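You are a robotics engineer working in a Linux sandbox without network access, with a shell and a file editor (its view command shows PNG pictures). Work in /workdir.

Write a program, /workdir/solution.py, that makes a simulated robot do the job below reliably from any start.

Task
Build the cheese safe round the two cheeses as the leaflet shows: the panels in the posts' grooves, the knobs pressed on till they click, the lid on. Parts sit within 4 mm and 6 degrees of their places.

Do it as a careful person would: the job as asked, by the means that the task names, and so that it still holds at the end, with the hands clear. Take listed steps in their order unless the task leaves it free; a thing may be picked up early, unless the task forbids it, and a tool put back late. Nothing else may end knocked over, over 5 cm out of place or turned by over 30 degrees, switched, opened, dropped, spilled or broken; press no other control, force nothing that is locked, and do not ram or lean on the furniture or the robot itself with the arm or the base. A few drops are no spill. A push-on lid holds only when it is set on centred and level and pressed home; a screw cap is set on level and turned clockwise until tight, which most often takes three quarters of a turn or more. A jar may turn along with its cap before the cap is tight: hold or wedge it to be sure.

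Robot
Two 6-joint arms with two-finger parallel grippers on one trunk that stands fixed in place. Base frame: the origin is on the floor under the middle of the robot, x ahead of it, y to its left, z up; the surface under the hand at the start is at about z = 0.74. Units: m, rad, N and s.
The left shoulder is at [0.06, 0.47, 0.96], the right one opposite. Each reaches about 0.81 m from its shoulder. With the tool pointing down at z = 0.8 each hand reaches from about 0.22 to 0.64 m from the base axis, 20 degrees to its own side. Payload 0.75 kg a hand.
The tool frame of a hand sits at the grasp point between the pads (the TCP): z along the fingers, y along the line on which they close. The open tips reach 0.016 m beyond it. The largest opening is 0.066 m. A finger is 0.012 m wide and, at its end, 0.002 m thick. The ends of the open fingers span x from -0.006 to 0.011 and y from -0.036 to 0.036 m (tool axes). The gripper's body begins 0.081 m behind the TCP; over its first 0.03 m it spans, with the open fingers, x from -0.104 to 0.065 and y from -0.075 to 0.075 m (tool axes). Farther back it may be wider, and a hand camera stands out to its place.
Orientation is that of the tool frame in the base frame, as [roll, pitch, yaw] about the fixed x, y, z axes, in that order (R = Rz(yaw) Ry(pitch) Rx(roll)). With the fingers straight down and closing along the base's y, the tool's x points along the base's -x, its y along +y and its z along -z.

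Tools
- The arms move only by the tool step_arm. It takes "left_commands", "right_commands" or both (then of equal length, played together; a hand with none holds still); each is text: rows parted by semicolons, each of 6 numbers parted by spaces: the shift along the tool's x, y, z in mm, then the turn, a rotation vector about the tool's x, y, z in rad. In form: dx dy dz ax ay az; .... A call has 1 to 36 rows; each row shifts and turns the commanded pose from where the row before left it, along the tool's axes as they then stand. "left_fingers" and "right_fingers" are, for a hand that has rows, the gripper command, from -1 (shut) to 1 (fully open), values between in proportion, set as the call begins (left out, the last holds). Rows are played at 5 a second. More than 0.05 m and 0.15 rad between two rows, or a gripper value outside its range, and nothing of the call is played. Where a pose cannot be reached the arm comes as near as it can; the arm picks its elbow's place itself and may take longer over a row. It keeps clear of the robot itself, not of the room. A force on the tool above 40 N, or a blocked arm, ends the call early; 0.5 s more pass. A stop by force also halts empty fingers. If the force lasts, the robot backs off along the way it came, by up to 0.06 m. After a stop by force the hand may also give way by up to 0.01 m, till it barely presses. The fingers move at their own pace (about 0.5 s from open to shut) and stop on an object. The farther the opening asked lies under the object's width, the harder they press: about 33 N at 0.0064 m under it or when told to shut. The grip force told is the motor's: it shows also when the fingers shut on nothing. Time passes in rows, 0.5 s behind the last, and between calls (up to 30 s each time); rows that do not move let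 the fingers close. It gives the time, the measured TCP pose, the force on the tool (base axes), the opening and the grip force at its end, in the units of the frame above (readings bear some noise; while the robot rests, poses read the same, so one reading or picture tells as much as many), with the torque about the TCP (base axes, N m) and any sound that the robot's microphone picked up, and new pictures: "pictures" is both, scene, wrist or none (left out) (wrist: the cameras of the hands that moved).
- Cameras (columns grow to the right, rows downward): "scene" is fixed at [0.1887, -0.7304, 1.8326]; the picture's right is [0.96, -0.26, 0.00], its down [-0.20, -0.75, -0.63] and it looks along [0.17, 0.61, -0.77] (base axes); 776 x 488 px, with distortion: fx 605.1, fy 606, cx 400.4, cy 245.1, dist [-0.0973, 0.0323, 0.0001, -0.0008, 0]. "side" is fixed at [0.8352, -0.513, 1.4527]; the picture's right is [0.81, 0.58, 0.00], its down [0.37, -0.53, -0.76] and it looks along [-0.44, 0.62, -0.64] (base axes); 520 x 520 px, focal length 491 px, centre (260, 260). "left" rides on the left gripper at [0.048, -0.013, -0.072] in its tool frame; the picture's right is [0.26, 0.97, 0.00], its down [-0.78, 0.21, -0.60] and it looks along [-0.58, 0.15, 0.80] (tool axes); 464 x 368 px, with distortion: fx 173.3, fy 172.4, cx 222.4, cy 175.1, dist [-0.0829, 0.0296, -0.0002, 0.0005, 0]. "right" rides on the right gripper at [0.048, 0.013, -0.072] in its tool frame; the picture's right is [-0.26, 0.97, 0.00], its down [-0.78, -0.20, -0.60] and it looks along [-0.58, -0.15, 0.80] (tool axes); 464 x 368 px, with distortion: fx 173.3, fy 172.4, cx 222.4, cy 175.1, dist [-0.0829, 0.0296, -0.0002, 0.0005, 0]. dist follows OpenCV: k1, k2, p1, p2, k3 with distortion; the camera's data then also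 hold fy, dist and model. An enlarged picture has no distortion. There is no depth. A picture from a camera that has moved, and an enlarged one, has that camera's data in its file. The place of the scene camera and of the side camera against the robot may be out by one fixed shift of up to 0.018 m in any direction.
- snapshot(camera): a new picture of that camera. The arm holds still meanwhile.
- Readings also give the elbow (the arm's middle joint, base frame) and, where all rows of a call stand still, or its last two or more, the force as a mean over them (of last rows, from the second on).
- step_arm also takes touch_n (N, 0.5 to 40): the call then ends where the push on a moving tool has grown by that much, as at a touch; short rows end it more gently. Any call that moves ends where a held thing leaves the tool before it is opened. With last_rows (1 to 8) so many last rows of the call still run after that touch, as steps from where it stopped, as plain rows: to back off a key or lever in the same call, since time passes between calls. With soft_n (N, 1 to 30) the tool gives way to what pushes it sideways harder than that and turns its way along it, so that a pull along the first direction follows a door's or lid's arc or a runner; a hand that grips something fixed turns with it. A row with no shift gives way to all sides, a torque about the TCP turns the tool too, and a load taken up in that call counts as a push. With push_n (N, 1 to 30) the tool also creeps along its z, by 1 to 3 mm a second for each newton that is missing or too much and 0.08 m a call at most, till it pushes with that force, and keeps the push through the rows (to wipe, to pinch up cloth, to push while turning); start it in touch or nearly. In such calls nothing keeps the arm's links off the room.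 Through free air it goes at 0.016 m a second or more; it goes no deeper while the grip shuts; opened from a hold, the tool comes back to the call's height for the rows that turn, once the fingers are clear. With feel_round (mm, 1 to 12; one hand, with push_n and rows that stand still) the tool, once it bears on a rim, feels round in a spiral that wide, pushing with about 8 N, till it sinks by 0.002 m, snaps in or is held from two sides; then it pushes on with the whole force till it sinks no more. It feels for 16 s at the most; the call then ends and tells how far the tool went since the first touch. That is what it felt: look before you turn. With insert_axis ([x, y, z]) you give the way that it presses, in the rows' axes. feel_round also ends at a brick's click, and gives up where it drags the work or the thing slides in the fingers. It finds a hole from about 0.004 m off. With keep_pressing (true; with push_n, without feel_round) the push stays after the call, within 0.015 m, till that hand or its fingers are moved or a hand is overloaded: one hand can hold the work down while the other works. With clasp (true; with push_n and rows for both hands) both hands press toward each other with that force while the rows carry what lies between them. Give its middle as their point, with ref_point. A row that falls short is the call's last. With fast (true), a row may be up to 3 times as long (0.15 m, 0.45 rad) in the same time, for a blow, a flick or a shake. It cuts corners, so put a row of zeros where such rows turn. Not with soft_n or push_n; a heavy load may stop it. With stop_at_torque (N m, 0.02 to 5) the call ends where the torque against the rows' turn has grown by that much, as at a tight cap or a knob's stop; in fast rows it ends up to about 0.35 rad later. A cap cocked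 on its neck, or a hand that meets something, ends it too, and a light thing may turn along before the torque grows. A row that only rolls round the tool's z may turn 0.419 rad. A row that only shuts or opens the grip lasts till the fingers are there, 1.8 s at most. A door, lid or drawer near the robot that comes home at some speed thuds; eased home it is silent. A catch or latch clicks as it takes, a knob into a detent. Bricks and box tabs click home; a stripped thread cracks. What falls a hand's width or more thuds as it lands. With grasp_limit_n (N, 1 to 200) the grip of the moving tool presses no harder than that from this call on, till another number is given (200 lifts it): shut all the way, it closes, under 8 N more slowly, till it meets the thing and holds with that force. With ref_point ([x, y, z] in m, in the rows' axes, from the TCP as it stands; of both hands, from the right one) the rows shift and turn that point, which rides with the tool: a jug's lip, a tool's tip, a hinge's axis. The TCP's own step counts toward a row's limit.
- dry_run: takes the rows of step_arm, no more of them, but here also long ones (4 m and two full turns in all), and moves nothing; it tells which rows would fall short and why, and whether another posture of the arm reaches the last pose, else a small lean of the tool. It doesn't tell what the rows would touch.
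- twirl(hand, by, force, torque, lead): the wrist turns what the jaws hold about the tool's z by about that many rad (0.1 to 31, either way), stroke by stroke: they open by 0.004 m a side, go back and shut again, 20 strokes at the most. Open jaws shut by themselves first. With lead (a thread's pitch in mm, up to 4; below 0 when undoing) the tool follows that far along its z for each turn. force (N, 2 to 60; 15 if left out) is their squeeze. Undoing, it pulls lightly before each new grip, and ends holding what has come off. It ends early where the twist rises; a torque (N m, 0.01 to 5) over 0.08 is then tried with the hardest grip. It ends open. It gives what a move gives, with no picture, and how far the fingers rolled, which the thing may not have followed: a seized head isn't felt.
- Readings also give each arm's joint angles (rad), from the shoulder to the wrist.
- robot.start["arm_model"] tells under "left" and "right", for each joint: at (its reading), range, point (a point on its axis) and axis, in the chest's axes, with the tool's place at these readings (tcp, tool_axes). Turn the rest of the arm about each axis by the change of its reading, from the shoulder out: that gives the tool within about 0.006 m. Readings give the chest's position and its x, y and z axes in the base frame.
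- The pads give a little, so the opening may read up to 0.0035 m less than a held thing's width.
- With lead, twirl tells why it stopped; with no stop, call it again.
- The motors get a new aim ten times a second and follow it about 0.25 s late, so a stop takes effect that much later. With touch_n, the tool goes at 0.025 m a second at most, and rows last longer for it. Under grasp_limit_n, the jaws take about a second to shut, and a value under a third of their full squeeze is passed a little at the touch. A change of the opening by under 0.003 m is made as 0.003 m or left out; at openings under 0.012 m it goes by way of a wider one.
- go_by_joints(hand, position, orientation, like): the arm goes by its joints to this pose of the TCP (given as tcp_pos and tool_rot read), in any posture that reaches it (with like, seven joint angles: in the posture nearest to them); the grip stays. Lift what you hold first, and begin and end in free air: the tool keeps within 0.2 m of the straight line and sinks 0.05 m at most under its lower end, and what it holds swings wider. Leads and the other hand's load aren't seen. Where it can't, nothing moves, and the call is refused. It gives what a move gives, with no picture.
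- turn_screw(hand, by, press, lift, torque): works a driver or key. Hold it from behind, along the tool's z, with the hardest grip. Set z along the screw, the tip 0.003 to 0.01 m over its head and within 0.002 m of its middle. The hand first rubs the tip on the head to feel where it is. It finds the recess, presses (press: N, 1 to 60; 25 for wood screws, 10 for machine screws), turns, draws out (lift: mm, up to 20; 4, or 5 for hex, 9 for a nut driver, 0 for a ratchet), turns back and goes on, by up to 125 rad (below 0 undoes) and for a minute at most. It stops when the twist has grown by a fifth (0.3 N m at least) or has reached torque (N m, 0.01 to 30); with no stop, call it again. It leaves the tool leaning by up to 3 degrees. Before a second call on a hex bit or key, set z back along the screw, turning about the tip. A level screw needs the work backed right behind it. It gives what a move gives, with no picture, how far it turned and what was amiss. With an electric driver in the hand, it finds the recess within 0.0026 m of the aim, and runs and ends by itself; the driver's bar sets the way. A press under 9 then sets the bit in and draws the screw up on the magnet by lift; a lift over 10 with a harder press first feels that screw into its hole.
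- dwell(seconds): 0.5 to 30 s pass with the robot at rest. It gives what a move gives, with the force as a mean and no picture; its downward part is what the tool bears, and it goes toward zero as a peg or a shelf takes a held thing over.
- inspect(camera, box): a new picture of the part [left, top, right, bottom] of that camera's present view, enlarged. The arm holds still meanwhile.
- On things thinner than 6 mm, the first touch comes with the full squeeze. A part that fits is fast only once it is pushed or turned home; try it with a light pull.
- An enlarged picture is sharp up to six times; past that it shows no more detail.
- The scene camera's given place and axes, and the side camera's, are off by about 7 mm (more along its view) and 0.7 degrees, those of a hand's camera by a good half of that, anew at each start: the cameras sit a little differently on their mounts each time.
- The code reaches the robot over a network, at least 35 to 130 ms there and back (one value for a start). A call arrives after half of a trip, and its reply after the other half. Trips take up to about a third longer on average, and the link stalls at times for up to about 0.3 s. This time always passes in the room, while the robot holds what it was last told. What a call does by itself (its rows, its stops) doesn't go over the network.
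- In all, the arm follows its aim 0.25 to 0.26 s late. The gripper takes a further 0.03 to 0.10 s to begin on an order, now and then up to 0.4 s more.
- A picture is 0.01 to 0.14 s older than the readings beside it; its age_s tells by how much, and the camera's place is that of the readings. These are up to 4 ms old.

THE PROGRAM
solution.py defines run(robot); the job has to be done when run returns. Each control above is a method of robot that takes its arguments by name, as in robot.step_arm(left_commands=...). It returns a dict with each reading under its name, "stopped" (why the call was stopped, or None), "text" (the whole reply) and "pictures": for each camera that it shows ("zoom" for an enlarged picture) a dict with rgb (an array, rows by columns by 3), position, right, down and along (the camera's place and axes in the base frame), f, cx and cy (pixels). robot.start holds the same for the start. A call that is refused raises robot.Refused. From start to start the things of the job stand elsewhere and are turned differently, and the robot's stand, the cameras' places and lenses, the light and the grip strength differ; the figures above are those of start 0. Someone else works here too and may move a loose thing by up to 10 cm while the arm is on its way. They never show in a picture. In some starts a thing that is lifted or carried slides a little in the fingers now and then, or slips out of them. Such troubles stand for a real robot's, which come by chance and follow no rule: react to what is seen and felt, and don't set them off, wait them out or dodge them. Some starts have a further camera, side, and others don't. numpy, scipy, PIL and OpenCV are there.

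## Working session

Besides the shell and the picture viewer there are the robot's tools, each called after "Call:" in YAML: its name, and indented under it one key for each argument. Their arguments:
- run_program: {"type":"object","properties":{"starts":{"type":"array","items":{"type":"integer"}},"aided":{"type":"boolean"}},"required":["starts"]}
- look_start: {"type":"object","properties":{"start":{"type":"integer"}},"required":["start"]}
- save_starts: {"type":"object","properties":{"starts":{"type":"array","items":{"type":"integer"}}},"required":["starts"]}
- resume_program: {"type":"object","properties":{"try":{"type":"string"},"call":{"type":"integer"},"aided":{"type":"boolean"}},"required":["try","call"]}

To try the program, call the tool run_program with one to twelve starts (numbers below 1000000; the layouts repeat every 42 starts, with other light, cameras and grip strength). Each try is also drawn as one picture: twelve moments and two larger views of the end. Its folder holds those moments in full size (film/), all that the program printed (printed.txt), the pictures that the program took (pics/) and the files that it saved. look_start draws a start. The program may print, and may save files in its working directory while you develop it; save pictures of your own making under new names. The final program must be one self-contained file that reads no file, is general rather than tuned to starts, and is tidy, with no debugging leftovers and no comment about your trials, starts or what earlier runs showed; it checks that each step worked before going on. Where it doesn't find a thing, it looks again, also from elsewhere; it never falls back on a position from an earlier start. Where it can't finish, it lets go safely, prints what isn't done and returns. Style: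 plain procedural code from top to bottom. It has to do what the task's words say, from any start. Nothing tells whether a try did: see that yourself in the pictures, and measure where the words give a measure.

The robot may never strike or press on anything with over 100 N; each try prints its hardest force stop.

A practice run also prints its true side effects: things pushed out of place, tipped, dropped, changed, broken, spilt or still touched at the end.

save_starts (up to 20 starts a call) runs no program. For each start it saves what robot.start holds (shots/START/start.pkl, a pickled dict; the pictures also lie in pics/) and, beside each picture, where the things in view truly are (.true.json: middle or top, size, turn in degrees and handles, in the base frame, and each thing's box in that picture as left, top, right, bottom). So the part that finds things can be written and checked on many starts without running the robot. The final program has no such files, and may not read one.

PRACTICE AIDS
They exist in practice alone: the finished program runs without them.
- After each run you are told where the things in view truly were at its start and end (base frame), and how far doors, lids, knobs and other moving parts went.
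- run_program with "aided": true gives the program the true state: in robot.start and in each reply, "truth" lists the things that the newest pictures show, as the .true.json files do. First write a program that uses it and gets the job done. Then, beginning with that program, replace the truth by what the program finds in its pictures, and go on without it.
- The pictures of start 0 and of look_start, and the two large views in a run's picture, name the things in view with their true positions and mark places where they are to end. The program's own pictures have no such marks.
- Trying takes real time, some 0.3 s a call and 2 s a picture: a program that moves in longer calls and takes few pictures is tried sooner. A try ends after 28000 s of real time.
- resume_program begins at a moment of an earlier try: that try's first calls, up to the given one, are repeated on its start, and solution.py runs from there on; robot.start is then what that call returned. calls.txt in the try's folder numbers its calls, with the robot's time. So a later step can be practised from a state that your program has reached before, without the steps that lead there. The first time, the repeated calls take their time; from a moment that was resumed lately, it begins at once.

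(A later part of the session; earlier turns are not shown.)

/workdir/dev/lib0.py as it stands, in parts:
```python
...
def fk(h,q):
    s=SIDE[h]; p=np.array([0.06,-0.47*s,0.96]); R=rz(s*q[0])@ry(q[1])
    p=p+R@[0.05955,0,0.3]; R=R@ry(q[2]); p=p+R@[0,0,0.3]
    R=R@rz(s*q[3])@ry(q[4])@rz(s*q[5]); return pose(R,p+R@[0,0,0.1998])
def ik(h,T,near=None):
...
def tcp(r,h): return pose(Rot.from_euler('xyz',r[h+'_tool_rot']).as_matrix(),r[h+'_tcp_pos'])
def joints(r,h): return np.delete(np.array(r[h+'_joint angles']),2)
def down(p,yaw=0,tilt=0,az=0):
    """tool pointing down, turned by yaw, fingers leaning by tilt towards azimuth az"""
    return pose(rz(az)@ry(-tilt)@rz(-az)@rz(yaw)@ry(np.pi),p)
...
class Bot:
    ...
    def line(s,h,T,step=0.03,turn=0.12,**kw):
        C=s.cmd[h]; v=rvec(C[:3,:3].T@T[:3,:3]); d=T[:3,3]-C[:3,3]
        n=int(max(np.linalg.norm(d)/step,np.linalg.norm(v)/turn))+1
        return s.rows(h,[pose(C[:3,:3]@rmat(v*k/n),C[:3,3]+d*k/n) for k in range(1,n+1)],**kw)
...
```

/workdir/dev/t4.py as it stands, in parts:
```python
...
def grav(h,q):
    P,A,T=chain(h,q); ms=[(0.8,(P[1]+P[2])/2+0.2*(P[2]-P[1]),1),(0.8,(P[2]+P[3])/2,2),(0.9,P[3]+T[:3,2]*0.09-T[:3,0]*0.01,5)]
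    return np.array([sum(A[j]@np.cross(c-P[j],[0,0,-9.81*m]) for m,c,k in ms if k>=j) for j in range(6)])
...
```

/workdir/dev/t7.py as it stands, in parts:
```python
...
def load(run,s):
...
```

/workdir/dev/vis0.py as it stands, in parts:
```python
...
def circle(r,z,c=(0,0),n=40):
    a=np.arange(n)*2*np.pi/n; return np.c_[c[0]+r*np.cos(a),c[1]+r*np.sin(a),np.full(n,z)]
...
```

```bash
cd /workdir && cat dev/t4.py dev/t5.py dev/t9.py dev/showlog.py dev/mont.py; cat solution.py; ls shots/0 shots/0/pics; cat runs/007_start4/calls.txt | head -50
```

```text
from vis0 import *
out=pickle.load(open('cal.pkl','rb')); np.set_printoptions(linewidth=200,suppress=True,precision=2)
def chain(h,q):
    s=SIDE[h]; p0=np.array([0.06,-0.47*s,0.96]); R1=rz(s*q[0]); R2=R1@ry(q[1]); p2=p0+R2@[0.05955,0,0.3]; R3=R2@ry(q[2]); p3=p2+R3@[0,0,0.3]
    R4=R3@rz(s*q[3]); R5=R4@ry(q[4]); R6=R5@rz(s*q[5]); p4=p3+R6@[0,0,.1998]
    return np.array([p0,p0,p2,p3,p3,p3]),np.array([[0,0,s],R1[:,1],R1[:,1],s*R3[:,2],R4[:,1],s*R6[:,2]]),pose(R6,p4)
def grav(h,q):
    P,A,T=chain(h,q); ms=[(0.8,(P[1]+P[2])/2+0.2*(P[2]-P[1]),1),(0.8,(P[2]+P[3])/2,2),(0.9,P[3]+T[:3,2]*0.09-T[:3,0]*0.01,5)]
    return np.array([sum(A[j]@np.cross(c-P[j],[0,0,-9.81*m]) for m,c,k in ms if k>=j) for j in range(6)])
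def run(s,h,terms,verbose=False):
    O=[o for o in out[s]['obs'] if o['cam']==h]; B=out[s]['B']
    Q=[ik(h,tcp(o['r'],h),joints(o['r'],h)) for o in O]; G=[grav(h,q) for q in Q]; Ct=inv(tcp(O[0]['r'],h))@O[0]['C']
    Qc=[ik(h,o['cmd'][h],q) for o,q in zip(O,Q)]; S=[np.sign(a-b) for a,b in zip(Q,[Q[0]]+Q[:-1])]
    n={'off':6,'eye':6,'base':3,'grav':6,'back':6,'dir':6,'root':6,'scale':6,'sin':12,'len':3}; pr={'off':.05,'eye':[.004]*3+[.007]*3,'base':[.0003,.0003,.005],'grav':.02,'back':.02,'dir':.02,'root':[.004]*3+[.01]*3,'scale':.02,'sin':.02,'len':.003}
    P=np.concatenate([np.ones(n[t])*pr[t] for t in terms])
    def split(x):
        d={t:np.zeros(n[t]) for t in n}; i=0
        for t in terms: d[t]=x[i:i+n[t]]; i+=n[t]
        return d
    def errs(x):
        d=split(x); E=[]
        for o,q,g,sg in zip(O,Q,G,S):
            qt=q+d['off']+d['grav']*g+d['back']*np.tanh(g/0.05)+d['dir']*sg+d['scale']*q+d['sin'][:6]*np.sin(q)+d['sin'][6:]*np.cos(q); sh=pose(None,[.06,-.47*SIDE[h],.96])
            Pj,A,T=chain(h,qt); T[:3,3]+=d['len']@unit(np.array([Pj[2]-Pj[1],Pj[3]-Pj[2],T[:3,2]]))
            C=sh@step6(d['root'])@inv(sh)@T@Ct@step6(d['eye']); Cm=B@pose(rz(d['base'][2]),[*d['base'][:2],0])@inv(o['M'])
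            E.append(np.r_[(Cm-C)[:3,3]*1000,np.degrees(rvec(Cm[:3,:3]@C[:3,:3].T))])
        return np.array(E)
    r=least_squares(lambda x:np.r_[(errs(x)/[1,1,1,.2,.2,.2]).ravel(),x/P],np.zeros(len(P)),loss='soft_l1',x_scale=P); E=errs(r.x)
    print(s,h,terms[3:],1.48*np.median(np.abs(E),0))
    if verbose:
        for t,v in split(r.x).items():
            if t in terms: print('     ',t,v*1000)
    return E,Q,G
if __name__=='__main__':
  for s in (2,5):
    for h in SIDE:
        for terms in ([],['grav'],['back'],['grav','back'],['grav','back','dir'],['grav','back','root'],['grav','back','scale'],['grav','back','sin']): run(s,h,['off','eye','base']+terms,terms==['grav','back'])
from t4 import *
def run2(s,h,terms,verbose=False):
    O=[o for o in out[s]['obs'] if o['cam']==h and o['frac']>0.7]; B=out[s]['B']
    Q=[ik(h,tcp(o['r'],h),joints(o['r'],h)) for o in O]; G=[grav(h,q) for q in Q]; Ct=inv(tcp(O[0]['r'],h))@O[0]['C']
    S=[np.sign(a-b) for a,b in zip(Q,[Q[0]]+Q[:-1])]
    W=[np.linalg.cholesky(np.linalg.inv(np.linalg.inv(o['H'])*9+np.diag([.0002]*3+[.0005]*3)**2)).T for o in O]
    n={'off':6,'eye':6,'grav':6,'back':6,'dir':6,'rootp':3,'rootr':3,'scale':6,'sin':12,'len':3,'shift':3}; pr={'off':.05,'eye':[.004,.004,.008]+[.007]*3,'grav':.01,'back':.01,'dir':.01,'rootp':.01,'rootr':.01,'scale':.02,'sin':.02,'len':.005,'shift':0.01}
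    P=np.concatenate([np.ones(n[t])*pr[t] for t in terms])
    def split(x):
        d={t:np.zeros(n[t]) for t in n}; i=0
        for t in terms: d[t]=x[i:i+n[t]]; i+=n[t]
        return d
    def errs(x):
        d=split(x); E=[]; sh=pose(None,[.06,-.47*SIDE[h],.96]); R=sh@step6(np.r_[d['rootp'],d['rootr']])@inv(sh); Ce=Ct@step6(d['eye'])
        for o,q,g,sg in zip(O,Q,G,S):
            qt=q+d['off']+d['grav']*g+d['back']*np.tanh(g/0.05)+d['dir']*sg+d['scale']*q+d['sin'][:6]*np.sin(q)+d['sin'][6:]*np.cos(q)
            Pj,A,T=chain(h,qt); T[:3,3]+=d['len']@unit(np.array([Pj[2]-Pj[1],Pj[3]-Pj[2],T[:3,2]]))
            D=inv(inv(R@T@Ce)@B)@o['M']; E.append(np.r_[D[:3,3],rvec(D[:3,:3])])
        return np.array(E)
    f=lambda x:np.r_[np.einsum('nij,nj->ni',W,errs(x)).ravel(),x/P]
    r=least_squares(f,np.zeros(len(P)),loss='soft_l1',f_scale=2,x_scale=P,max_nfev=12); E=errs(r.x)
    print(s,h,terms[3:],1.48*np.median(np.abs(E),0)*([1000]*3+[57.3]*3),'cost %.0f'%r.cost)
    if verbose: print('     ',{t:np.round(v*1000,1).tolist() for t,v in split(r.x).items() if t in terms})
for s in (2,5,14):
    for h in SIDE:
        for terms in ([],['rootr'],['rootr','grav'],['rootr','grav','len'],['rootr','grav','back'],['rootr','grav','dir'],['rootr','grav','scale']): run2(s,h,['off','eye','rootp']+terms,terms==['rootr','grav'])
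from parts0 import *
import json
np.set_printoptions(linewidth=200,suppress=True,precision=2)
acc={}; zs=[]
for s in range(40):
    st=pickle.load(open(f'/workdir/shots/{s}/start.pkl','rb')); zs.append(st['left_tcp_pos']+st['right_tcp_pos'])
    for c in ('scene','side'):
        p=st['pictures'][c]; tr=json.load(open(f'/workdir/shots/{s}/pics/000_{c}.true.json'))['things']; im=cv2.GaussianBlur(p['rgb'].astype(np.float32),(0,0),.7)+2
        g=np.array([[x,y,.74] for x in np.arange(.3,.7,.01) for y in np.arange(-.4,.6,.01)]); uv=project(p,g).astype(int); H,W=im.shape[:2]; uv=uv[(uv[:,0]>0)&(uv[:,0]<W)&(uv[:,1]>0)&(uv[:,1]<H)]
        px=im[uv[:,1],uv[:,0]]; sat=1-px.min(1)/px.max(1); px=px[(sat<.4)&(px.max(1)>70)]; tab=np.median(px,0); acc.setdefault('tab',[]).append([*tab,tab[0]/tab[1],tab[2]/tab[1]])
        n=im/tab; a=n[...,0]-.5*(n[...,1]+n[...,2]); b=.866*(n[...,1]-n[...,2]); hue=np.degrees(np.arctan2(b,a)); S=1-n.min(2)/n.max(2); V=n.max(2)
        for t in tr:
            if 'box' not in t: continue
            x0,y0,x1,y1=np.clip(t['box'],0,[W,H,W,H]); m=np.s_[y0:y1,x0:x1]; h,s_,v=hue[m].ravel(),S[m].ravel(),V[m].ravel(); k=(s_>.3)&(v>.12)
            if 'panel' in t['name'] or 'lid' in t['name']: k&=h>70
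            if k.sum()>40: acc.setdefault(t['name'],[]).append(np.r_[np.percentile(h[k],[10,50,90]),np.percentile(s_[k],[25,50,90]),np.percentile(v[k],[10,50,90])])
for k,v in acc.items(): print(k[:14].ljust(14),*np.percentile(v,[4,50,96],axis=0))
print(np.min(zs,0),np.max(zs,0))
import sys,pickle,glob; sys.path.insert(0,'/workdir/dev')
from mont import *
d=sorted(glob.glob('/workdir/runs/%s*'%sys.argv[1]))[-1]; L=pickle.load(open(d+'/log.pkl','rb'))
if len(sys.argv)==2: print(' '.join(f"{i}:{e['cam']}/{e['tag']}" for i,e in enumerate(L))); sys.exit()
cols=int(sys.argv[2]); sc=float(sys.argv[3]); idx=[int(x) for x in sys.argv[4:]]
montage([cv2.resize(L[i]['pic']['rgb'][:,:,::-1],None,fx=sc,fy=sc,interpolation=cv2.INTER_AREA if sc<1 else cv2.INTER_CUBIC) for i in idx],cols,'/workdir/dev/m1.png',[f"{i} {L[i]['tag']}" for i in idx])
import sys,cv2,numpy as np
def montage(ims,cols,out=None,labels=None):
    h=max(i.shape[0] for i in ims); w=max(i.shape[1] for i in ims)
    rows=(len(ims)+cols-1)//cols
    M=np.zeros((rows*h,cols*w,3),np.uint8)
    for k,i in enumerate(ims):
        r,c=divmod(k,cols); M[r*h:r*h+i.shape[0],c*w:c*w+i.shape[1]]=i
        if labels: cv2.putText(M,str(labels[k]),(c*w+4,r*h+16),cv2.FONT_HERSHEY_SIMPLEX,0.55,(255,0,255),2)
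    if out: cv2.imwrite(out,M)
    return M
if __name__=='__main__':
    out=sys.argv[1]; cols=int(sys.argv[2]); sc=float(sys.argv[3]); fs=sys.argv[4:]
    ims=[cv2.resize(cv2.imread(f),None,fx=sc,fy=sc,interpolation=cv2.INTER_AREA if sc<1 else cv2.INTER_CUBIC) for f in fs]
    montage(ims,cols,out,[f.split('/')[-1][:-4] for f in fs])
import sys; sys.path.insert(0,'/workdir/dev')
from lib0 import *
def run(robot):
    b=Bot(robot); tr=robot.start['truth']
    get=lambda n:[t for t in tr if n in t['name']]
    b.log.append(dict(tag='truth',cam='',truth=tr))
    park={'right':down([0.2,-0.4,1.05]),'left':down([0.2,0.35,1.05])}
    for h in SIDE: b.line(h,park[h])
    def zoom(P,r,tag,cams=('scene','side')):
        for c in cams: b.shot(c,boxpts(P,[r]*3),6,tag=tag)
    def up(T,d): return pose(None,[0,0,d])@T
    def pick(h,T,tag,f=1):
        b.line(h,up(T,0.15),fingers=f); b.line(h,up(T,0.05)); b.shot(h,boxpts(T[:3,3],[.05]*3),10,tag=tag+'pre'); b.line(h,T,step=.015); r=b.grip(h,-1); print(tag,r[h+'_gripper_width'],r[h+'_contact_force'])
        b.line(h,up(T,0.05),step=.01); b.shot(h,tag=tag+'held')
    def put(h,T,f=1): b.line(h,up(T,0.15)); b.line(h,up(T,0.002),step=.015); b.grip(h,f); b.line(h,up(T,0.15))
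    def ymod(t): return np.radians((t['yaw']+45)%90-45)
    t=get('base')[0]; c=np.array(t['centre']); yb=ymod(t)
    for k in range(4): zoom(c+rz(yb+k*np.pi/2)@[.08,.08,.01],.03,'socket')
    t=get('frame')[0]; cf=np.array(t['centre']); yf=ymod(t); zoom(cf,.15,'frame')
    for k in range(2): zoom(cf+rz(yf+k*np.pi/2)@[.08,.08,.0],.03,'fhole')
    for t in get('post'): zoom(np.array(t['centre'])+[0,0,.055],.03,'ptop')
    for n in ('saucer','cheese','knob','lid'): zoom(get(n)[0]['centre'],.03,n)
    # lid
    t=get('lid')[0]; T=down(np.r_[t['centre'][:2],0.772],0,0.45,0.65); pick('right',T,'lid')
    P=np.array([0.45,-0.15,1.1]); b.line('right',down(P,0,0.45,0.65))
    for tl,az in ((1.2,0.65),(2.0,0.65),(1.8,-0.3)):
        b.line('right',down(P,0,tl,az)); zoom(P,.13,'lidunder')
    b.line('right',down(P,0,0.45,0.65)); put('right',T)
    t=get('panel')[1]; T=down(np.r_[t['centre'][:2],0.853],np.radians(t['yaw']%180)); pick('right',T,'panel',0)
    b.line('right',up(T,0.2)); zoom(T[:3,3]+[0,0,.14],.13,'panel'); zoom(T[:3,3]+[0,0,-.08],.13,'prack'); b.line('right',up(T,0.2)@pose(rz(-1.3))); zoom(T[:3,3]+[0,0,.14],.13,'panel')
    b.line('right',down([0.2,-0.4,1.1],1.5))
    # knob
    t=get('knob')[0]; T=down(np.r_[t['centre'][:2],0.762],0); pick('left',T,'knob',0.5)
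    P=np.array([0.5,0.2,1.05]); b.line('left',down(P,0))
    for tl,az in ((1.2,-1.2),(2.0,-1.2),(2.1,-0.3)):
        b.line('left',down(P,0,tl,az)); zoom(P,.03,'knobunder')
    b.line('left',down(P,0)); put('left',T)
    # frame
    T=down(cf+rz(yf)@[0,.085,0.012],yf); pick('left',T,'frame'); zoom(cf+[0,0,.05],.15,'framelift'); b.line('left',up(T,0.2))
    # base drag
    T2=down([0.5,0.68,0.76],yf+np.pi/2); b.line('left',up(T2,0.3)); zoom(T2[:3,3]+[0,0,.3],.2,'framehigh'); put('left',pose(None,[0.1,0.05,0])@T)
    T=down(c+rz(yb)@[0,.088,0.016],yb); b.line('left',up(T,0.15)); b.line('left',T,step=.015); r=b.grip('left',-1); print('base',r['left_gripper_width'])
    for k in range(1,5): r=b.line('left',pose(None,[0.01*k,0.02*k,0])@T,step=.01); print(r['left_contact_force'])
    b.grip('left',1); b.line('left',pose(None,[0.04,0.08,0.2])@T)
    b.save()
shots/0:
pics
start.pkl

shots/0/pics:
000_left.json
000_left.png
000_left.true.json
000_right.json
000_right.png
000_right.true.json
000_scene.json
000_scene.png
000_scene.true.json
000_side.json
000_side.png
000_side.true.json
1 2.1 s step_arm
2 5.1 s step_arm
3 5.1 s inspect
4 5.2 s inspect
5 5.3 s inspect
6 5.3 s inspect
7 5.4 s inspect
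8 5.4 s inspect
9 5.5 s inspect
10 5.5 s inspect
11 5.6 s inspect
12 5.7 s inspect
13 5.7 s inspect
14 5.8 s inspect
15 5.8 s inspect
16 5.9 s inspect
17 6.0 s inspect
18 6.0 s inspect
19 6.1 s inspect
20 6.1 s inspect
21 6.2 s inspect
22 6.2 s inspect
23 6.3 s inspect
24 6.3 s inspect
25 6.4 s inspect
26 6.5 s inspect
27 6.5 s inspect
28 6.6 s inspect
29 6.6 s inspect
30 6.7 s inspect
31 6.7 s inspect
32 6.8 s inspect
33 10.8 s step_arm
34 12.1 s step_arm
35 12.3 s inspect
36 13.6 s step_arm
37 15.6 s step_arm
38 17.3 s step_arm
39 17.4 s snapshot
40 20.3 s step_arm
41 22.5 s step_arm
42 22.6 s inspect
43 22.6 s inspect
44 23.5 s step_arm
45 23.5 s inspect
46 23.6 s inspect
47 26.8 s step_arm
48 26.8 s inspect
49 26.8 s inspect
50 29.3 s step_arm
```

View /workdir/start0/pics/000_scene.png

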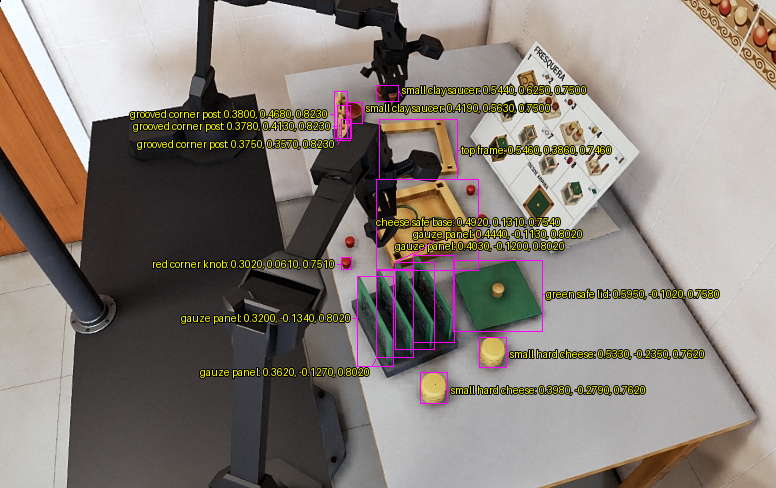

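View /workdir/start0/pics/000_left.png

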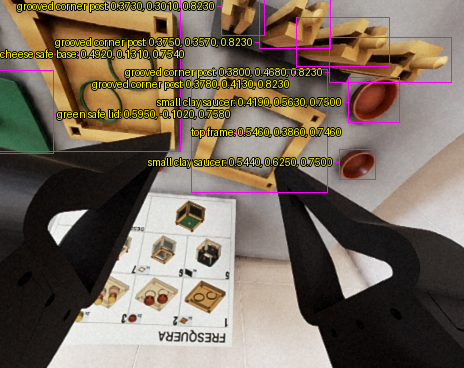

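View /workdir/start0/pics/000_side.png

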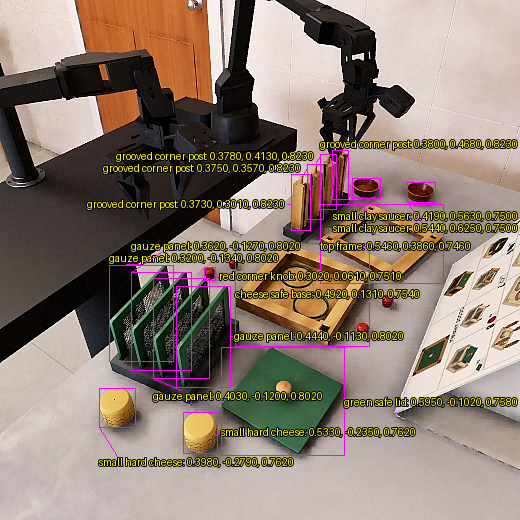

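```bash
cd /workdir/dev && cat > t10.py <<'E'
from t4 import *
import glob
for d in sorted(glob.glob('/workdir/runs/006*'))[:2]:
    L=pickle.load(open(d+'/log.pkl','rb'))
    for h in SIDE:
        print(d[-8:],h); prev=None; n=0
        for e in L:
            if e.get('cam')!=h: continue
            q=ik(h,tcp(e['r'],h),joints(e['r'],h)); qc=ik(h,e['cmd'][h],q)
            if qc is None or q is None: continue
            if prev is not None and np.abs(q-prev).max()>0.01 and n<9:
                n+=1; print('  move',np.round(q-prev,2),'lag mrad',np.round((qc-q)*1000,1),'grav',np.round(grav(h,q)[[1,2,4]],1))
            prev=q
print(L[5]['r'].keys())
print(L[5]['r']['left_tcp_pos'],L[5]['r']['left_tool_rot'],L[5]['r']['left_joint angles'])
st=pickle.load(open('/workdir/shots/0/start.pkl','rb')); print(st.keys()); print({k:v for k,v in st['pictures']['left'].items() if k!='rgb'})
E
python t10.py; cat /workdir/shots/0/pics/000_scene.true.json | head -c 1200
```

```text
_start14 left
  move [ 0.34  0.06  0.01  0.01 -0.32  0.81] lag mrad [  1.2  -0.4   3.2  11.1 -10.7  -6.4] grav [3.2 4.3 0.5]
  move [-0.33 -0.06  0.17  0.24  0.03  0.8 ] lag mrad [ -0.5 -23.3  -1.4  -6.4   3.   10.1] grav [2.6 4.1 0.4]
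  move [-0.08 -0.11 -0.01  0.07  0.28  0.75] lag mrad [ -0.4 -22.3 -14.2   1.5   1.7   8.3] grav [1.9 4.1 0.2]
  move [ 0.01  0.19 -0.22 -0.07  0.22  0.09] lag mrad [  2.4   3.3 -16.5   2.    8.7   3.5] grav [3.  4.  0.1]
  move [-0.12  0.26 -0.25 -0.11 -0.07  0.28] lag mrad [ -1.4  -1.5 -11.7   1.5 -12.    3.5] grav [4.8 4.  0.2]
  move [ 0.06  0.03  0.06 -0.25 -0.4   0.3 ] lag mrad [ 4.2 -1.7 -2.6 -4.1 -4.7  4.3] grav [5.  4.1 0.4]
  move [ 0.56 -0.22  0.16 -0.31  0.24  0.09] lag mrad [  1.9 -28.6   2.6   1.6  -0.8  -8.6] grav [3.5 4.  0.3]
  move [-0.14 -0.26  0.42  0.14 -0.48 -0.08] lag mrad [  2.4 -22.7   4.4 -24.2 -13.7  24.2] grav [1.8 4.  0.5]
  move [-0.27  0.23 -0.06  0.87  0.08 -0.68] lag mrad [ -7.5   3.7 -13.7  12.8  10.1 -11.1] grav [2.9 3.6 0.1]
_start14 right
  move [ 0.01  0.61 -0.74  0.03  0.13  0.1 ] lag mrad [ -1.9  -0.6 -21.6   7.9  10.4   1.1] grav [7.4 4.1 0.2]
  move [ 0.08 -0.    0.09 -0.14 -0.02 -0.6 ] lag mrad [  3.3 -34.3   4.8  -2.9  -8.2  -0.8] grav [7.4 4.1 0.2]
  move [-0.22 -0.09  0.11  0.11  0.04 -0.2 ] lag mrad [ -2.4 -39.1   2.9   3.7  -1.3  -4. ] grav [6.8 4.  0.2]
  move [ 0.03  0.12 -0.04 -0.   -0.13 -0.46] lag mrad [  2.5  -5.8 -13.1  -0.3  -5.1  -4.6] grav [7.5 4.  0.2]
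  move [-0.14 -0.08  0.14  0.48 -0.09 -0.15] lag mrad [ -2.2 -41.7   4.5   6.8  -8.8  -4.5] grav [7.1 4.1 0.2]
  move [ 0.12 -0.33  0.32 -0.64 -0.17  0.05] lag mrad [  3.4 -31.8   2.4  -2.   -6.4   0.7] grav [5.  4.2 0.4]
  move [ 0.16  0.2  -0.18 -0.15 -0.05 -0.28] lag mrad [  2.5  -3.4 -14.4  -1.1  -8.6  -1.4] grav [6.3 4.2 0.4]
  move [ 0.12 -0.03  0.02  0.38  0.16 -0.47] lag mrad [  2.1 -33.7  -2.1   2.9   6.1  -0.2] grav [6.  4.1 0.3]
  move [-0.23  0.19 -0.15  0.12 -0.02 -0.65] lag mrad [ -2.2  -5.4 -12.    7.3  -7.6  -3.7] grav [7.1 4.  0.2]
6_start2 left
  move [ 0.01  0.61 -0.44  0.06  0.23  0.1 ] lag mrad [ -2.2  -0.3 -13.8   8.6   5.7  -1.4] grav [ 5.4  3.5 -0.2]
  move [ 0.64 -0.05 -0.22 -0.59  0.03 -0.15] lag mrad [  1.6 -33.6 -10.4   1.7   1.7  -3. ] grav [ 5.4  3.8 -0. ]
  move [ 0.24  0.09 -0.17 -0.15  0.11  0.2 ] lag mrad [  5.1  -1.4 -15.6  -4.    8.    0.9] grav [ 6.   3.8 -0. ]
  move [ 0.09 -0.11  0.21 -0.09 -0.31  0.24] lag mrad [  4.8 -34.5   2.5  -4.2  -4.4   9.1] grav [5.5 4.  0.2]
  move [-0.64 -0.04  0.12  0.33 -0.19  0.34] lag mrad [ -2.4 -32.   -1.3   1.9  -4.3   6.9] grav [5.3 4.  0.3]
  move [ 0.06 -0.64  0.64  0.57 -0.14  0.09] lag mrad [ -0.5 -16.8   3.9  14.   -5.4  -3.7] grav [1.2 4.2 0.2]
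  move [-0.44 -0.14  0.26  0.05  0.06  1.62] lag mrad [  3.3 -15.9   0.    1.4  -3.   12.3] grav [0.1 3.9 0.1]
  move [ 0.02  0.37 -0.09  0.14 -0.07  0.12] lag mrad [  4.5   3.7 -14.6   5.4  -2.2   4.4] grav [ 1.8  3.4 -0.1]
  move [ 0.03  0.   -0.36 -0.26  0.5   0.08] lag mrad [  1.6 -11.1 -14.2   1.3   9.4  -2.2] grav [ 2.1  3.7 -0.1]
6_start2 right
  move [ 0.08  0.3  -0.37 -0.09  0.07 -0.41] lag mrad [  4.1  -7.6 -10.3  -4.6  -2.2   0.3] grav [8.4 4.2 0.4]
  move [ 0.1   0.   -0.01  0.39  0.08 -0.44] lag mrad [  1.5 -29.3 -15.3   1.6   2.6   0.2] grav [8.4 4.2 0.3]
  move [-0.21  0.13 -0.11  0.1  -0.05 -0.61] lag mrad [ -2.   -7.2 -14.3   2.3  -1.4   0.1] grav [9.  4.2 0.3]
  move [-0.02 -0.1   0.04  0.11  0.21  0.01] lag mrad [ -3.4 -43.3  -5.1   8.4   4.8   1.2] grav [8.4 4.  0.2]
  move [-0.18  0.15 -0.3   0.03  0.09 -0.16] lag mrad [ -2.2  -7.8 -11.8   4.7  -0.1  -2.3] grav [9.1 4.  0.2]
  move [-0.22  0.11  0.19  0.4  -0.09  0.09] lag mrad [-3.2 -5.5  1.9  9.6 -4.4  0.3] grav [9.5 3.9 0. ]
  move [ 0.13 -0.11  0.15 -0.13 -0.02 -0.77] lag mrad [  3.8 -49.2  -0.8  -1.   -1.    2.6] grav [ 8.9  3.8 -0. ]
  move [ 0.1  -0.1   0.07 -0.11 -0.28 -0.59] lag mrad [  1.9 -49.8   1.6   4.2  -5.1  -5. ] grav [8.7 4.  0.2]
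  move [ 0.59  0.04 -0.16 -0.81 -0.21  0.1 ] lag mrad [  3.5  -6.3 -14.4  -4.1  -4.5   3.6] grav [9.1 4.3 0.4]
dict_keys(['stopped', 't', 'left_tcp_pos', 'left_tool_rot', 'left_contact_force', 'left_mean force', 'left_wrist_torque', 'left_gripper_width', 'left_gripper_force', 'left_joint angles', 'left_elbow', 'right_tcp_pos', 'right_tool_rot', 'right_contact_force', 'right_mean force', 'right_wrist_torque', 'right_gripper_width', 'right_gripper_force', 'right_joint angles', 'right_elbow', "left joints allow a turn about the tool's z of", 'chest position', 'chest axes', 'truth'])
[0.3684, 0.265, 1.0337] [-3.123, 0.178, 1.127] [0.49, 0.042, 0.0, 1.62, 0.18, 1.492, -1.541]
dict_keys(['stopped', 'text', 't', 'left_tcp_pos', 'left_tool_rot', 'left_contact_force', 'left_wrist_torque', 'left_gripper_width', 'left_gripper_force', 'left_joint angles', 'left_elbow', 'right_tcp_pos', 'right_tool_rot', 'right_contact_force', 'right_wrist_torque', 'right_gripper_width', 'right_gripper_force', 'right_joint angles', 'right_elbow', 'chest position', 'chest axes', 'pictures', 'arm_model'])
{'position': array([0.42, 0.29, 1.06]), 'right': array([-0.26,  0.97,  0.01]), 'down': array([0.78, 0.2 , 0.59]), 'along': array([ 0.57,  0.16, -0.81]), 'f': 173.3, 'cx': 222.4, 'cy': 175.1, 'fy': 172.4, 'dist': array([-0.08,  0.03, -0.  ,  0.  ,  0.  ]), 'model': 'radial', 'age_s': 0.038}
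{"time_s": 0.0, "things": [{"name": "cheese safe base", "centre": [0.492, 0.131, 0.754], "size": [0.2, 0.2, 0.028], "yaw": -85.0, "tilt": 0, "foot_top_z": [0.74, 0.768], "box": [376, 179, 478, 270]}, {"name": "grooved corner post", "centre": [0.38, 0.468, 0.823], "size": [0.026, 0.026, 0.156], "yaw": -93.0, "tilt": 0, "foot_top_z": [0.745, 0.901], "box": [334, 91, 347, 138]}, {"name": "grooved corner post", "centre": [0.378, 0.413, 0.823], "size": [0.026, 0.026, 0.156], "yaw": 177.0, "tilt": 0, "foot_top_z": [0.745, 0.901], "box": [337, 105, 350, 140]}, {"name": "grooved corner post", "centre": [0.375, 0.357, 0.823], "size": [0.026, 0.026, 0.156], "yaw": 177.0, "tilt": 0, "foot_top_z": [0.745, 0.901], "box": [341, 119, 351, 138]}, {"name": "grooved corner post", "centre": [0.373, 0.301, 0.823], "size": [0.026, 0.026, 0.156], "yaw": -3.0, "tilt": 0, "foot_top_z": [0.745, 0.901]}, {"name": "gauze panel", "centre": [0.32, -0.134, 0.802], "size": [0.157, 0.006, 0.115], "yaw": -80.0, "tilt": 0, "foot_top_z": [0.745, 0.86], "box": [357, 276, 393, 366]}, {"name": "gauze panel", "centre": [0.362, -0.127, 0.802], "size": [0.157, 0.006, 0.115], "yaw": -80.0, "tilt": 0, "foot_top_z": [0.745, 
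```

```bash
cd /workdir && cat > solution.py <<'E'
import sys; sys.path.insert(0,'/workdir/dev')
from lib0 import *
def run(robot):
    b=Bot(robot); out=[]; h='left'
    def read(): return ik(h,tcp(b.r,h),joints(b.r,h))
    def cmd(qs,tag,**kw):
        b.rows(h,[fk(h,q) for q in qs],**kw); out.append(dict(tag=tag,qc=qs[-1].copy(),q=read(),qj=joints(b.r,h),t=b.r['t'],f=b.r[h+'_contact_force']))
    b.line('right',down([0.25,-0.4,1.05]))
    for P in ([0.48,0.33,0.98],[0.3,0.3,1.0]):
        T=down(P,0.3); b.line(h,T); q0=ik(h,T,joints(b.r,h)); q=q0.copy(); unit_=np.array([1.,3,2,2,2,2])*1e-3
        for sgn,n in ((1,14),(-1,22),(1,22)):
            for k in range(n): q=q+sgn*unit_; cmd([q],'small')
        for k in range(4): cmd([q],'rest')
        for rep in range(2):
            for sgn in (-1,1):
                for rows in (1,5):
                    qs=[q+sgn*unit_*15*(i+1)/rows for i in range(rows)]; q=qs[-1]; cmd(qs,'big%d'%rows); cmd([q],'rest'); cmd([q]*5,'rest')
    pickle.dump(out,open('fr.pkl','wb')); print(b.r['text'])
E
```

```text
(no output)
```

Call:
run_program:
  starts: [2,5]
  aided: true

```text
start 2: the program ran to its end; ended at 160 s after 175 calls; force stops 0; side effects: none; picture: runs/008_start2/film.png
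truly, at the start (base frame, m): cheese safe base middle [0.494, 0.146, 0.754], turned -80.0 degrees; grooved corner post middle [0.332, 0.519, 0.823], turned -84.0 degrees; grooved corner post middle [0.338, 0.463, 0.823], turned -174.0 degrees; grooved corner post middle [0.344, 0.407, 0.823], turned -174.0 degrees; grooved corner post middle [0.35, 0.352, 0.823], turned 6.0 degrees; gauze panel middle [0.332, -0.078, 0.802], turned -90.0 degrees; gauze panel middle [0.374, -0.078, 0.802], turned -90.0 degrees; gauze panel middle [0.416, -0.078, 0.802], turned -90.0 degrees; gauze panel middle [0.458, -0.078, 0.802], turned -90.0 degrees; small clay saucer middle [0.377, 0.639, 0.75], turned -161.0 degrees; small hard cheese middle [0.425, -0.257, 0.762], turned -100.0 degrees; small clay saucer middle [0.502, 0.639, 0.75], turned -176.0 degrees; small hard cheese middle [0.501, -0.3, 0.762], turned -16.0 degrees; top frame middle [0.562, 0.388, 0.746], turned 4.0 degrees; green safe lid middle [0.586, -0.077, 0.758], turned -7.0 degrees; red corner knob middle [0.338, 0.164, 0.751], turned -149.0 degrees
truly, at the end (base frame, m): cheese safe base middle [0.494, 0.146, 0.754], turned -80.0 degrees; grooved corner post middle [0.332, 0.519, 0.823], turned -84.0 degrees; grooved corner post middle [0.338, 0.463, 0.823], turned -174.0 degrees; grooved corner post middle [0.344, 0.407, 0.823], turned -174.0 degrees; grooved corner post middle [0.35, 0.352, 0.823], turned 6.0 degrees; gauze panel middle [0.332, -0.078, 0.802], turned -90.0 degrees; gauze panel middle [0.374, -0.078, 0.802], turned -90.0 degrees; gauze panel middle [0.416, -0.078, 0.802], turned -90.0 degrees; gauze panel middle [0.458, -0.078, 0.802], turned -90.0 degrees; small clay saucer middle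 [0.377, 0.639, 0.75], turned -161.0 degrees; small hard cheese middle [0.425, -0.257, 0.762], turned -100.0 degrees; small clay saucer middle [0.502, 0.639, 0.75], turned -176.0 degrees; small hard cheese middle [0.501, -0.3, 0.762], turned -16.0 degrees; top frame middle [0.562, 0.388, 0.746], turned 4.0 degrees; green safe lid middle [0.586, -0.077, 0.758], turned -7.0 degrees; red corner knob middle [0.338, 0.164, 0.751], turned -149.0 degrees
t: 159.9
left_tcp_pos: [0.2864, 0.2987, 0.9855]
left_tool_rot: [3.102, -0.07, -2.819]
left_contact_force: [1.3, 0.0, 3.0]
left_mean force: [1.34, 0.31, 2.94]
left_wrist_torque: [-0.12, -0.25, -0.04]
left_gripper_width: 0.066
left_gripper_force: 0.1
left_joint angles: [0.625, -0.164, 0.0, 2.009, 0.033, 1.372, 0.937]
left_elbow: [0.068, 0.4639, 1.2661]
right_tcp_pos: [0.2508, -0.3998, 1.0492]
right_tool_rot: [3.129, -0.007, 3.142]
right_contact_force: [7.5, 2.7, 3.7]
right_mean force: [7.4, 3.8, 2.91]
right_wrist_torque: [-0.01, -0.23, -0.02]
right_gripper_width: 0.066
right_gripper_force: 0.1
right_joint angles: [0.339, -0.517, 0.0, 2.091, 0.014, 1.569, 0.339]
right_elbow: [-0.0309, -0.502, 1.2499]
left joints allow a turn about the tool's z of: [4.014, -2.094]
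chest position: [-0.0, -0.0001, 0.9601]
chest axes: [[1.0, 0.0, 0.0], [0.0, 1.0, 0.0], [0.0, 0.0, 1.0]]

start 5: the program ran to its end; ended at 162 s after 175 calls; force stops 0; side effects: none; picture: runs/008_start5/film.png
truly, at the start (base frame, m): cheese safe base middle [0.44, 0.05, 0.754], turned -90.0 degrees; grooved corner post middle [0.335, 0.382, 0.823], turned -96.0 degrees; grooved corner post middle [0.329, 0.326, 0.823], turned 174.0 degrees; grooved corner post middle [0.323, 0.271, 0.823], turned 174.0 degrees; grooved corner post middle [0.317, 0.215, 0.823], turned -6.0 degrees; gauze panel middle [0.278, -0.166, 0.802], turned -90.0 degrees; gauze panel middle [0.32, -0.165, 0.802], turned -90.0 degrees; gauze panel middle [0.362, -0.165, 0.802], turned -90.0 degrees; gauze panel middle [0.404, -0.165, 0.802], turned -90.0 degrees; small clay saucer middle [0.293, 0.484, 0.75], turned -83.0 degrees; small hard cheese middle [0.343, -0.451, 0.762], turned -128.0 degrees; small clay saucer middle [0.455, 0.507, 0.75], turned 29.0 degrees; small hard cheese middle [0.314, -0.328, 0.762], turned 105.0 degrees; top frame middle [0.537, 0.325, 0.746], turned -87.0 degrees; green safe lid middle [0.578, -0.289, 0.758], turned 169.0 degrees; red corner knob middle [0.627, 0.109, 0.751], turned 167.0 degrees
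truly, at the end (base frame, m): cheese safe base middle [0.44, 0.05, 0.754], turned -90.0 degrees; grooved corner post middle [0.335, 0.382, 0.823], turned -96.0 degrees; grooved corner post middle [0.329, 0.326, 0.823], turned 174.0 degrees; grooved corner post middle [0.323, 0.271, 0.823], turned 174.0 degrees; grooved corner post middle [0.317, 0.215, 0.823], turned -6.0 degrees; gauze panel middle [0.278, -0.166, 0.802], turned -90.0 degrees; gauze panel middle [0.32, -0.165, 0.802], turned -90.0 degrees; gauze panel middle [0.362, -0.165, 0.802], turned -90.0 degrees; gauze panel middle [0.404, -0.165, 0.802], turned -90.0 degrees; small clay saucer middle [0.293, 0.484, 0.75], turned -83.0 degrees; small hard cheese middle [0.343, -0.451, 0.762], turned -128.0 degrees; small clay saucer middle [0.455, 0.507, 0.75], turned 29.0 degrees; small hard cheese middle [0.314, -0.328, 0.762], turned 105.0 degrees; top frame middle [0.537, 0.325, 0.746], turned -87.0 degrees; green safe lid middle [0.578, -0.289, 0.758], turned 169.0 degrees; red corner knob middle [0.627, 0.109, 0.751], turned 167.0 degrees
t: 162.3
left_tcp_pos: [0.2862, 0.2985, 0.9865]
left_tool_rot: [3.105, -0.068, -2.82]
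left_contact_force: [1.2, 0.8, 3.6]
left_mean force: [1.38, -0.08, 3.42]
left_wrist_torque: [-0.17, -0.28, 0.02]
left_gripper_width: 0.0661
left_gripper_force: 0.1
left_joint angles: [0.625, -0.168, 0.0, 2.009, 0.035, 1.372, 0.935]
left_elbow: [0.067, 0.465, 1.2659]
right_tcp_pos: [0.2517, -0.3981, 1.0492]
right_tool_rot: [3.136, 0.002, 3.138]
right_contact_force: [6.8, 4.6, 3.4]
right_mean force: [7.56, 4.05, 3.08]
right_wrist_torque: [0.08, -0.3, -0.01]
right_gripper_width: 0.0661
right_gripper_force: 0.1
right_joint angles: [0.354, -0.515, 0.0, 2.091, 0.005, 1.564, 0.356]
right_elbow: [-0.03, -0.5029, 1.25]
left joints allow a turn about the tool's z of: [3.84, -2.094]
chest position: [0.0001, 0.0002, 0.9599]
chest axes: [[1.0, 0.0, 0.0], [0.0, 1.0, 0.0], [0.0, 0.0, 1.0]]
```

```bash
cd /workdir/dev && cat > t11.py <<'E'
from lib0 import *
np.set_printoptions(linewidth=200,suppress=True,precision=1)
ims=[]
for s in (2,5):
    O=pickle.load(open(f'/workdir/runs/008_start{s}/fr.pkl','rb')); n=len(O)//2
    for part in (O[:n],O[n:]):
        im=np.full((230,6*230,3),255,np.uint8); qc=np.array([o['qc'] for o in part]); q=np.array([o['q'] for o in part]); q0=qc[0]
        for j in range(6):
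            sc=2200 if j!=1 else 1600; sc*=2 if j==0 else 1
            P=np.c_[j*230+115+(qc[:58,j]-q0[j])*sc,115-(q[:58,j]-q0[j])*sc]
            cv2.line(im,(j*230+15,215),(j*230+215,15),(200,200,200)); cv2.polylines(im,[P.astype(np.int32)],False,(0,0,0))
            for k,p in enumerate(P): cv2.circle(im,(int(p[0]),int(p[1])),2,(0,0,255) if k<14 else (0,160,0) if k<36 else (255,0,0),-1)
        ims.append(im)
    if s==2:
        for o in O[57:74]: print(o['tag'],round(o['t'],1),(o['qc']-o['q'])*1000)
cv2.imwrite('m1.png',np.vstack(ims))
E
python t11.py
```

```text
small 51.0 [ 5.1  8.   4.8 -9.2  3.9  9. ]
rest 51.7 [  5.4   7.7   3.1 -10.4   4.3   9.6]
rest 52.5 [  5.4   7.7   3.1 -10.4   4.3   9.6]
rest 53.3 [  5.4   7.7   3.1 -10.4   4.3   9.6]
rest 54.0 [  5.4   7.7   3.1 -10.4   4.3   9.6]
big1 54.8 [  1.3 -32.4  -0.7 -17.9 -10.6   2.6]
rest 55.6 [  1.2 -30.9  -1.4 -15.5  -8.3   2.1]
rest 57.1 [  1.2 -30.9  -1.4 -15.5  -8.3   2.1]
big5 58.7 [ -0.8 -32.3  -3.9 -12.6  -6.8  -3.6]
rest 59.5 [ -0.7 -32.9  -2.3 -12.6  -7.8  -3.4]
rest 61.1 [ -0.7 -32.9  -2.3 -12.6  -7.8  -3.4]
big1 61.9 [ 6.6  3.6 16.2 -7.8 -0.8  8. ]
rest 62.6 [ 5.2  2.2 15.  -8.4 -2.7  6.7]
rest 64.2 [ 5.2  2.2 15.  -8.4 -2.7  6.7]
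big5 65.9 [ 4.3  3.4  8.4 -8.8  4.5  4.2]
rest 66.6 [  4.8   1.8   8.  -11.1   3.3   6.2]
rest 68.2 [  4.8   1.8   8.  -11.1   3.3   6.2]
```

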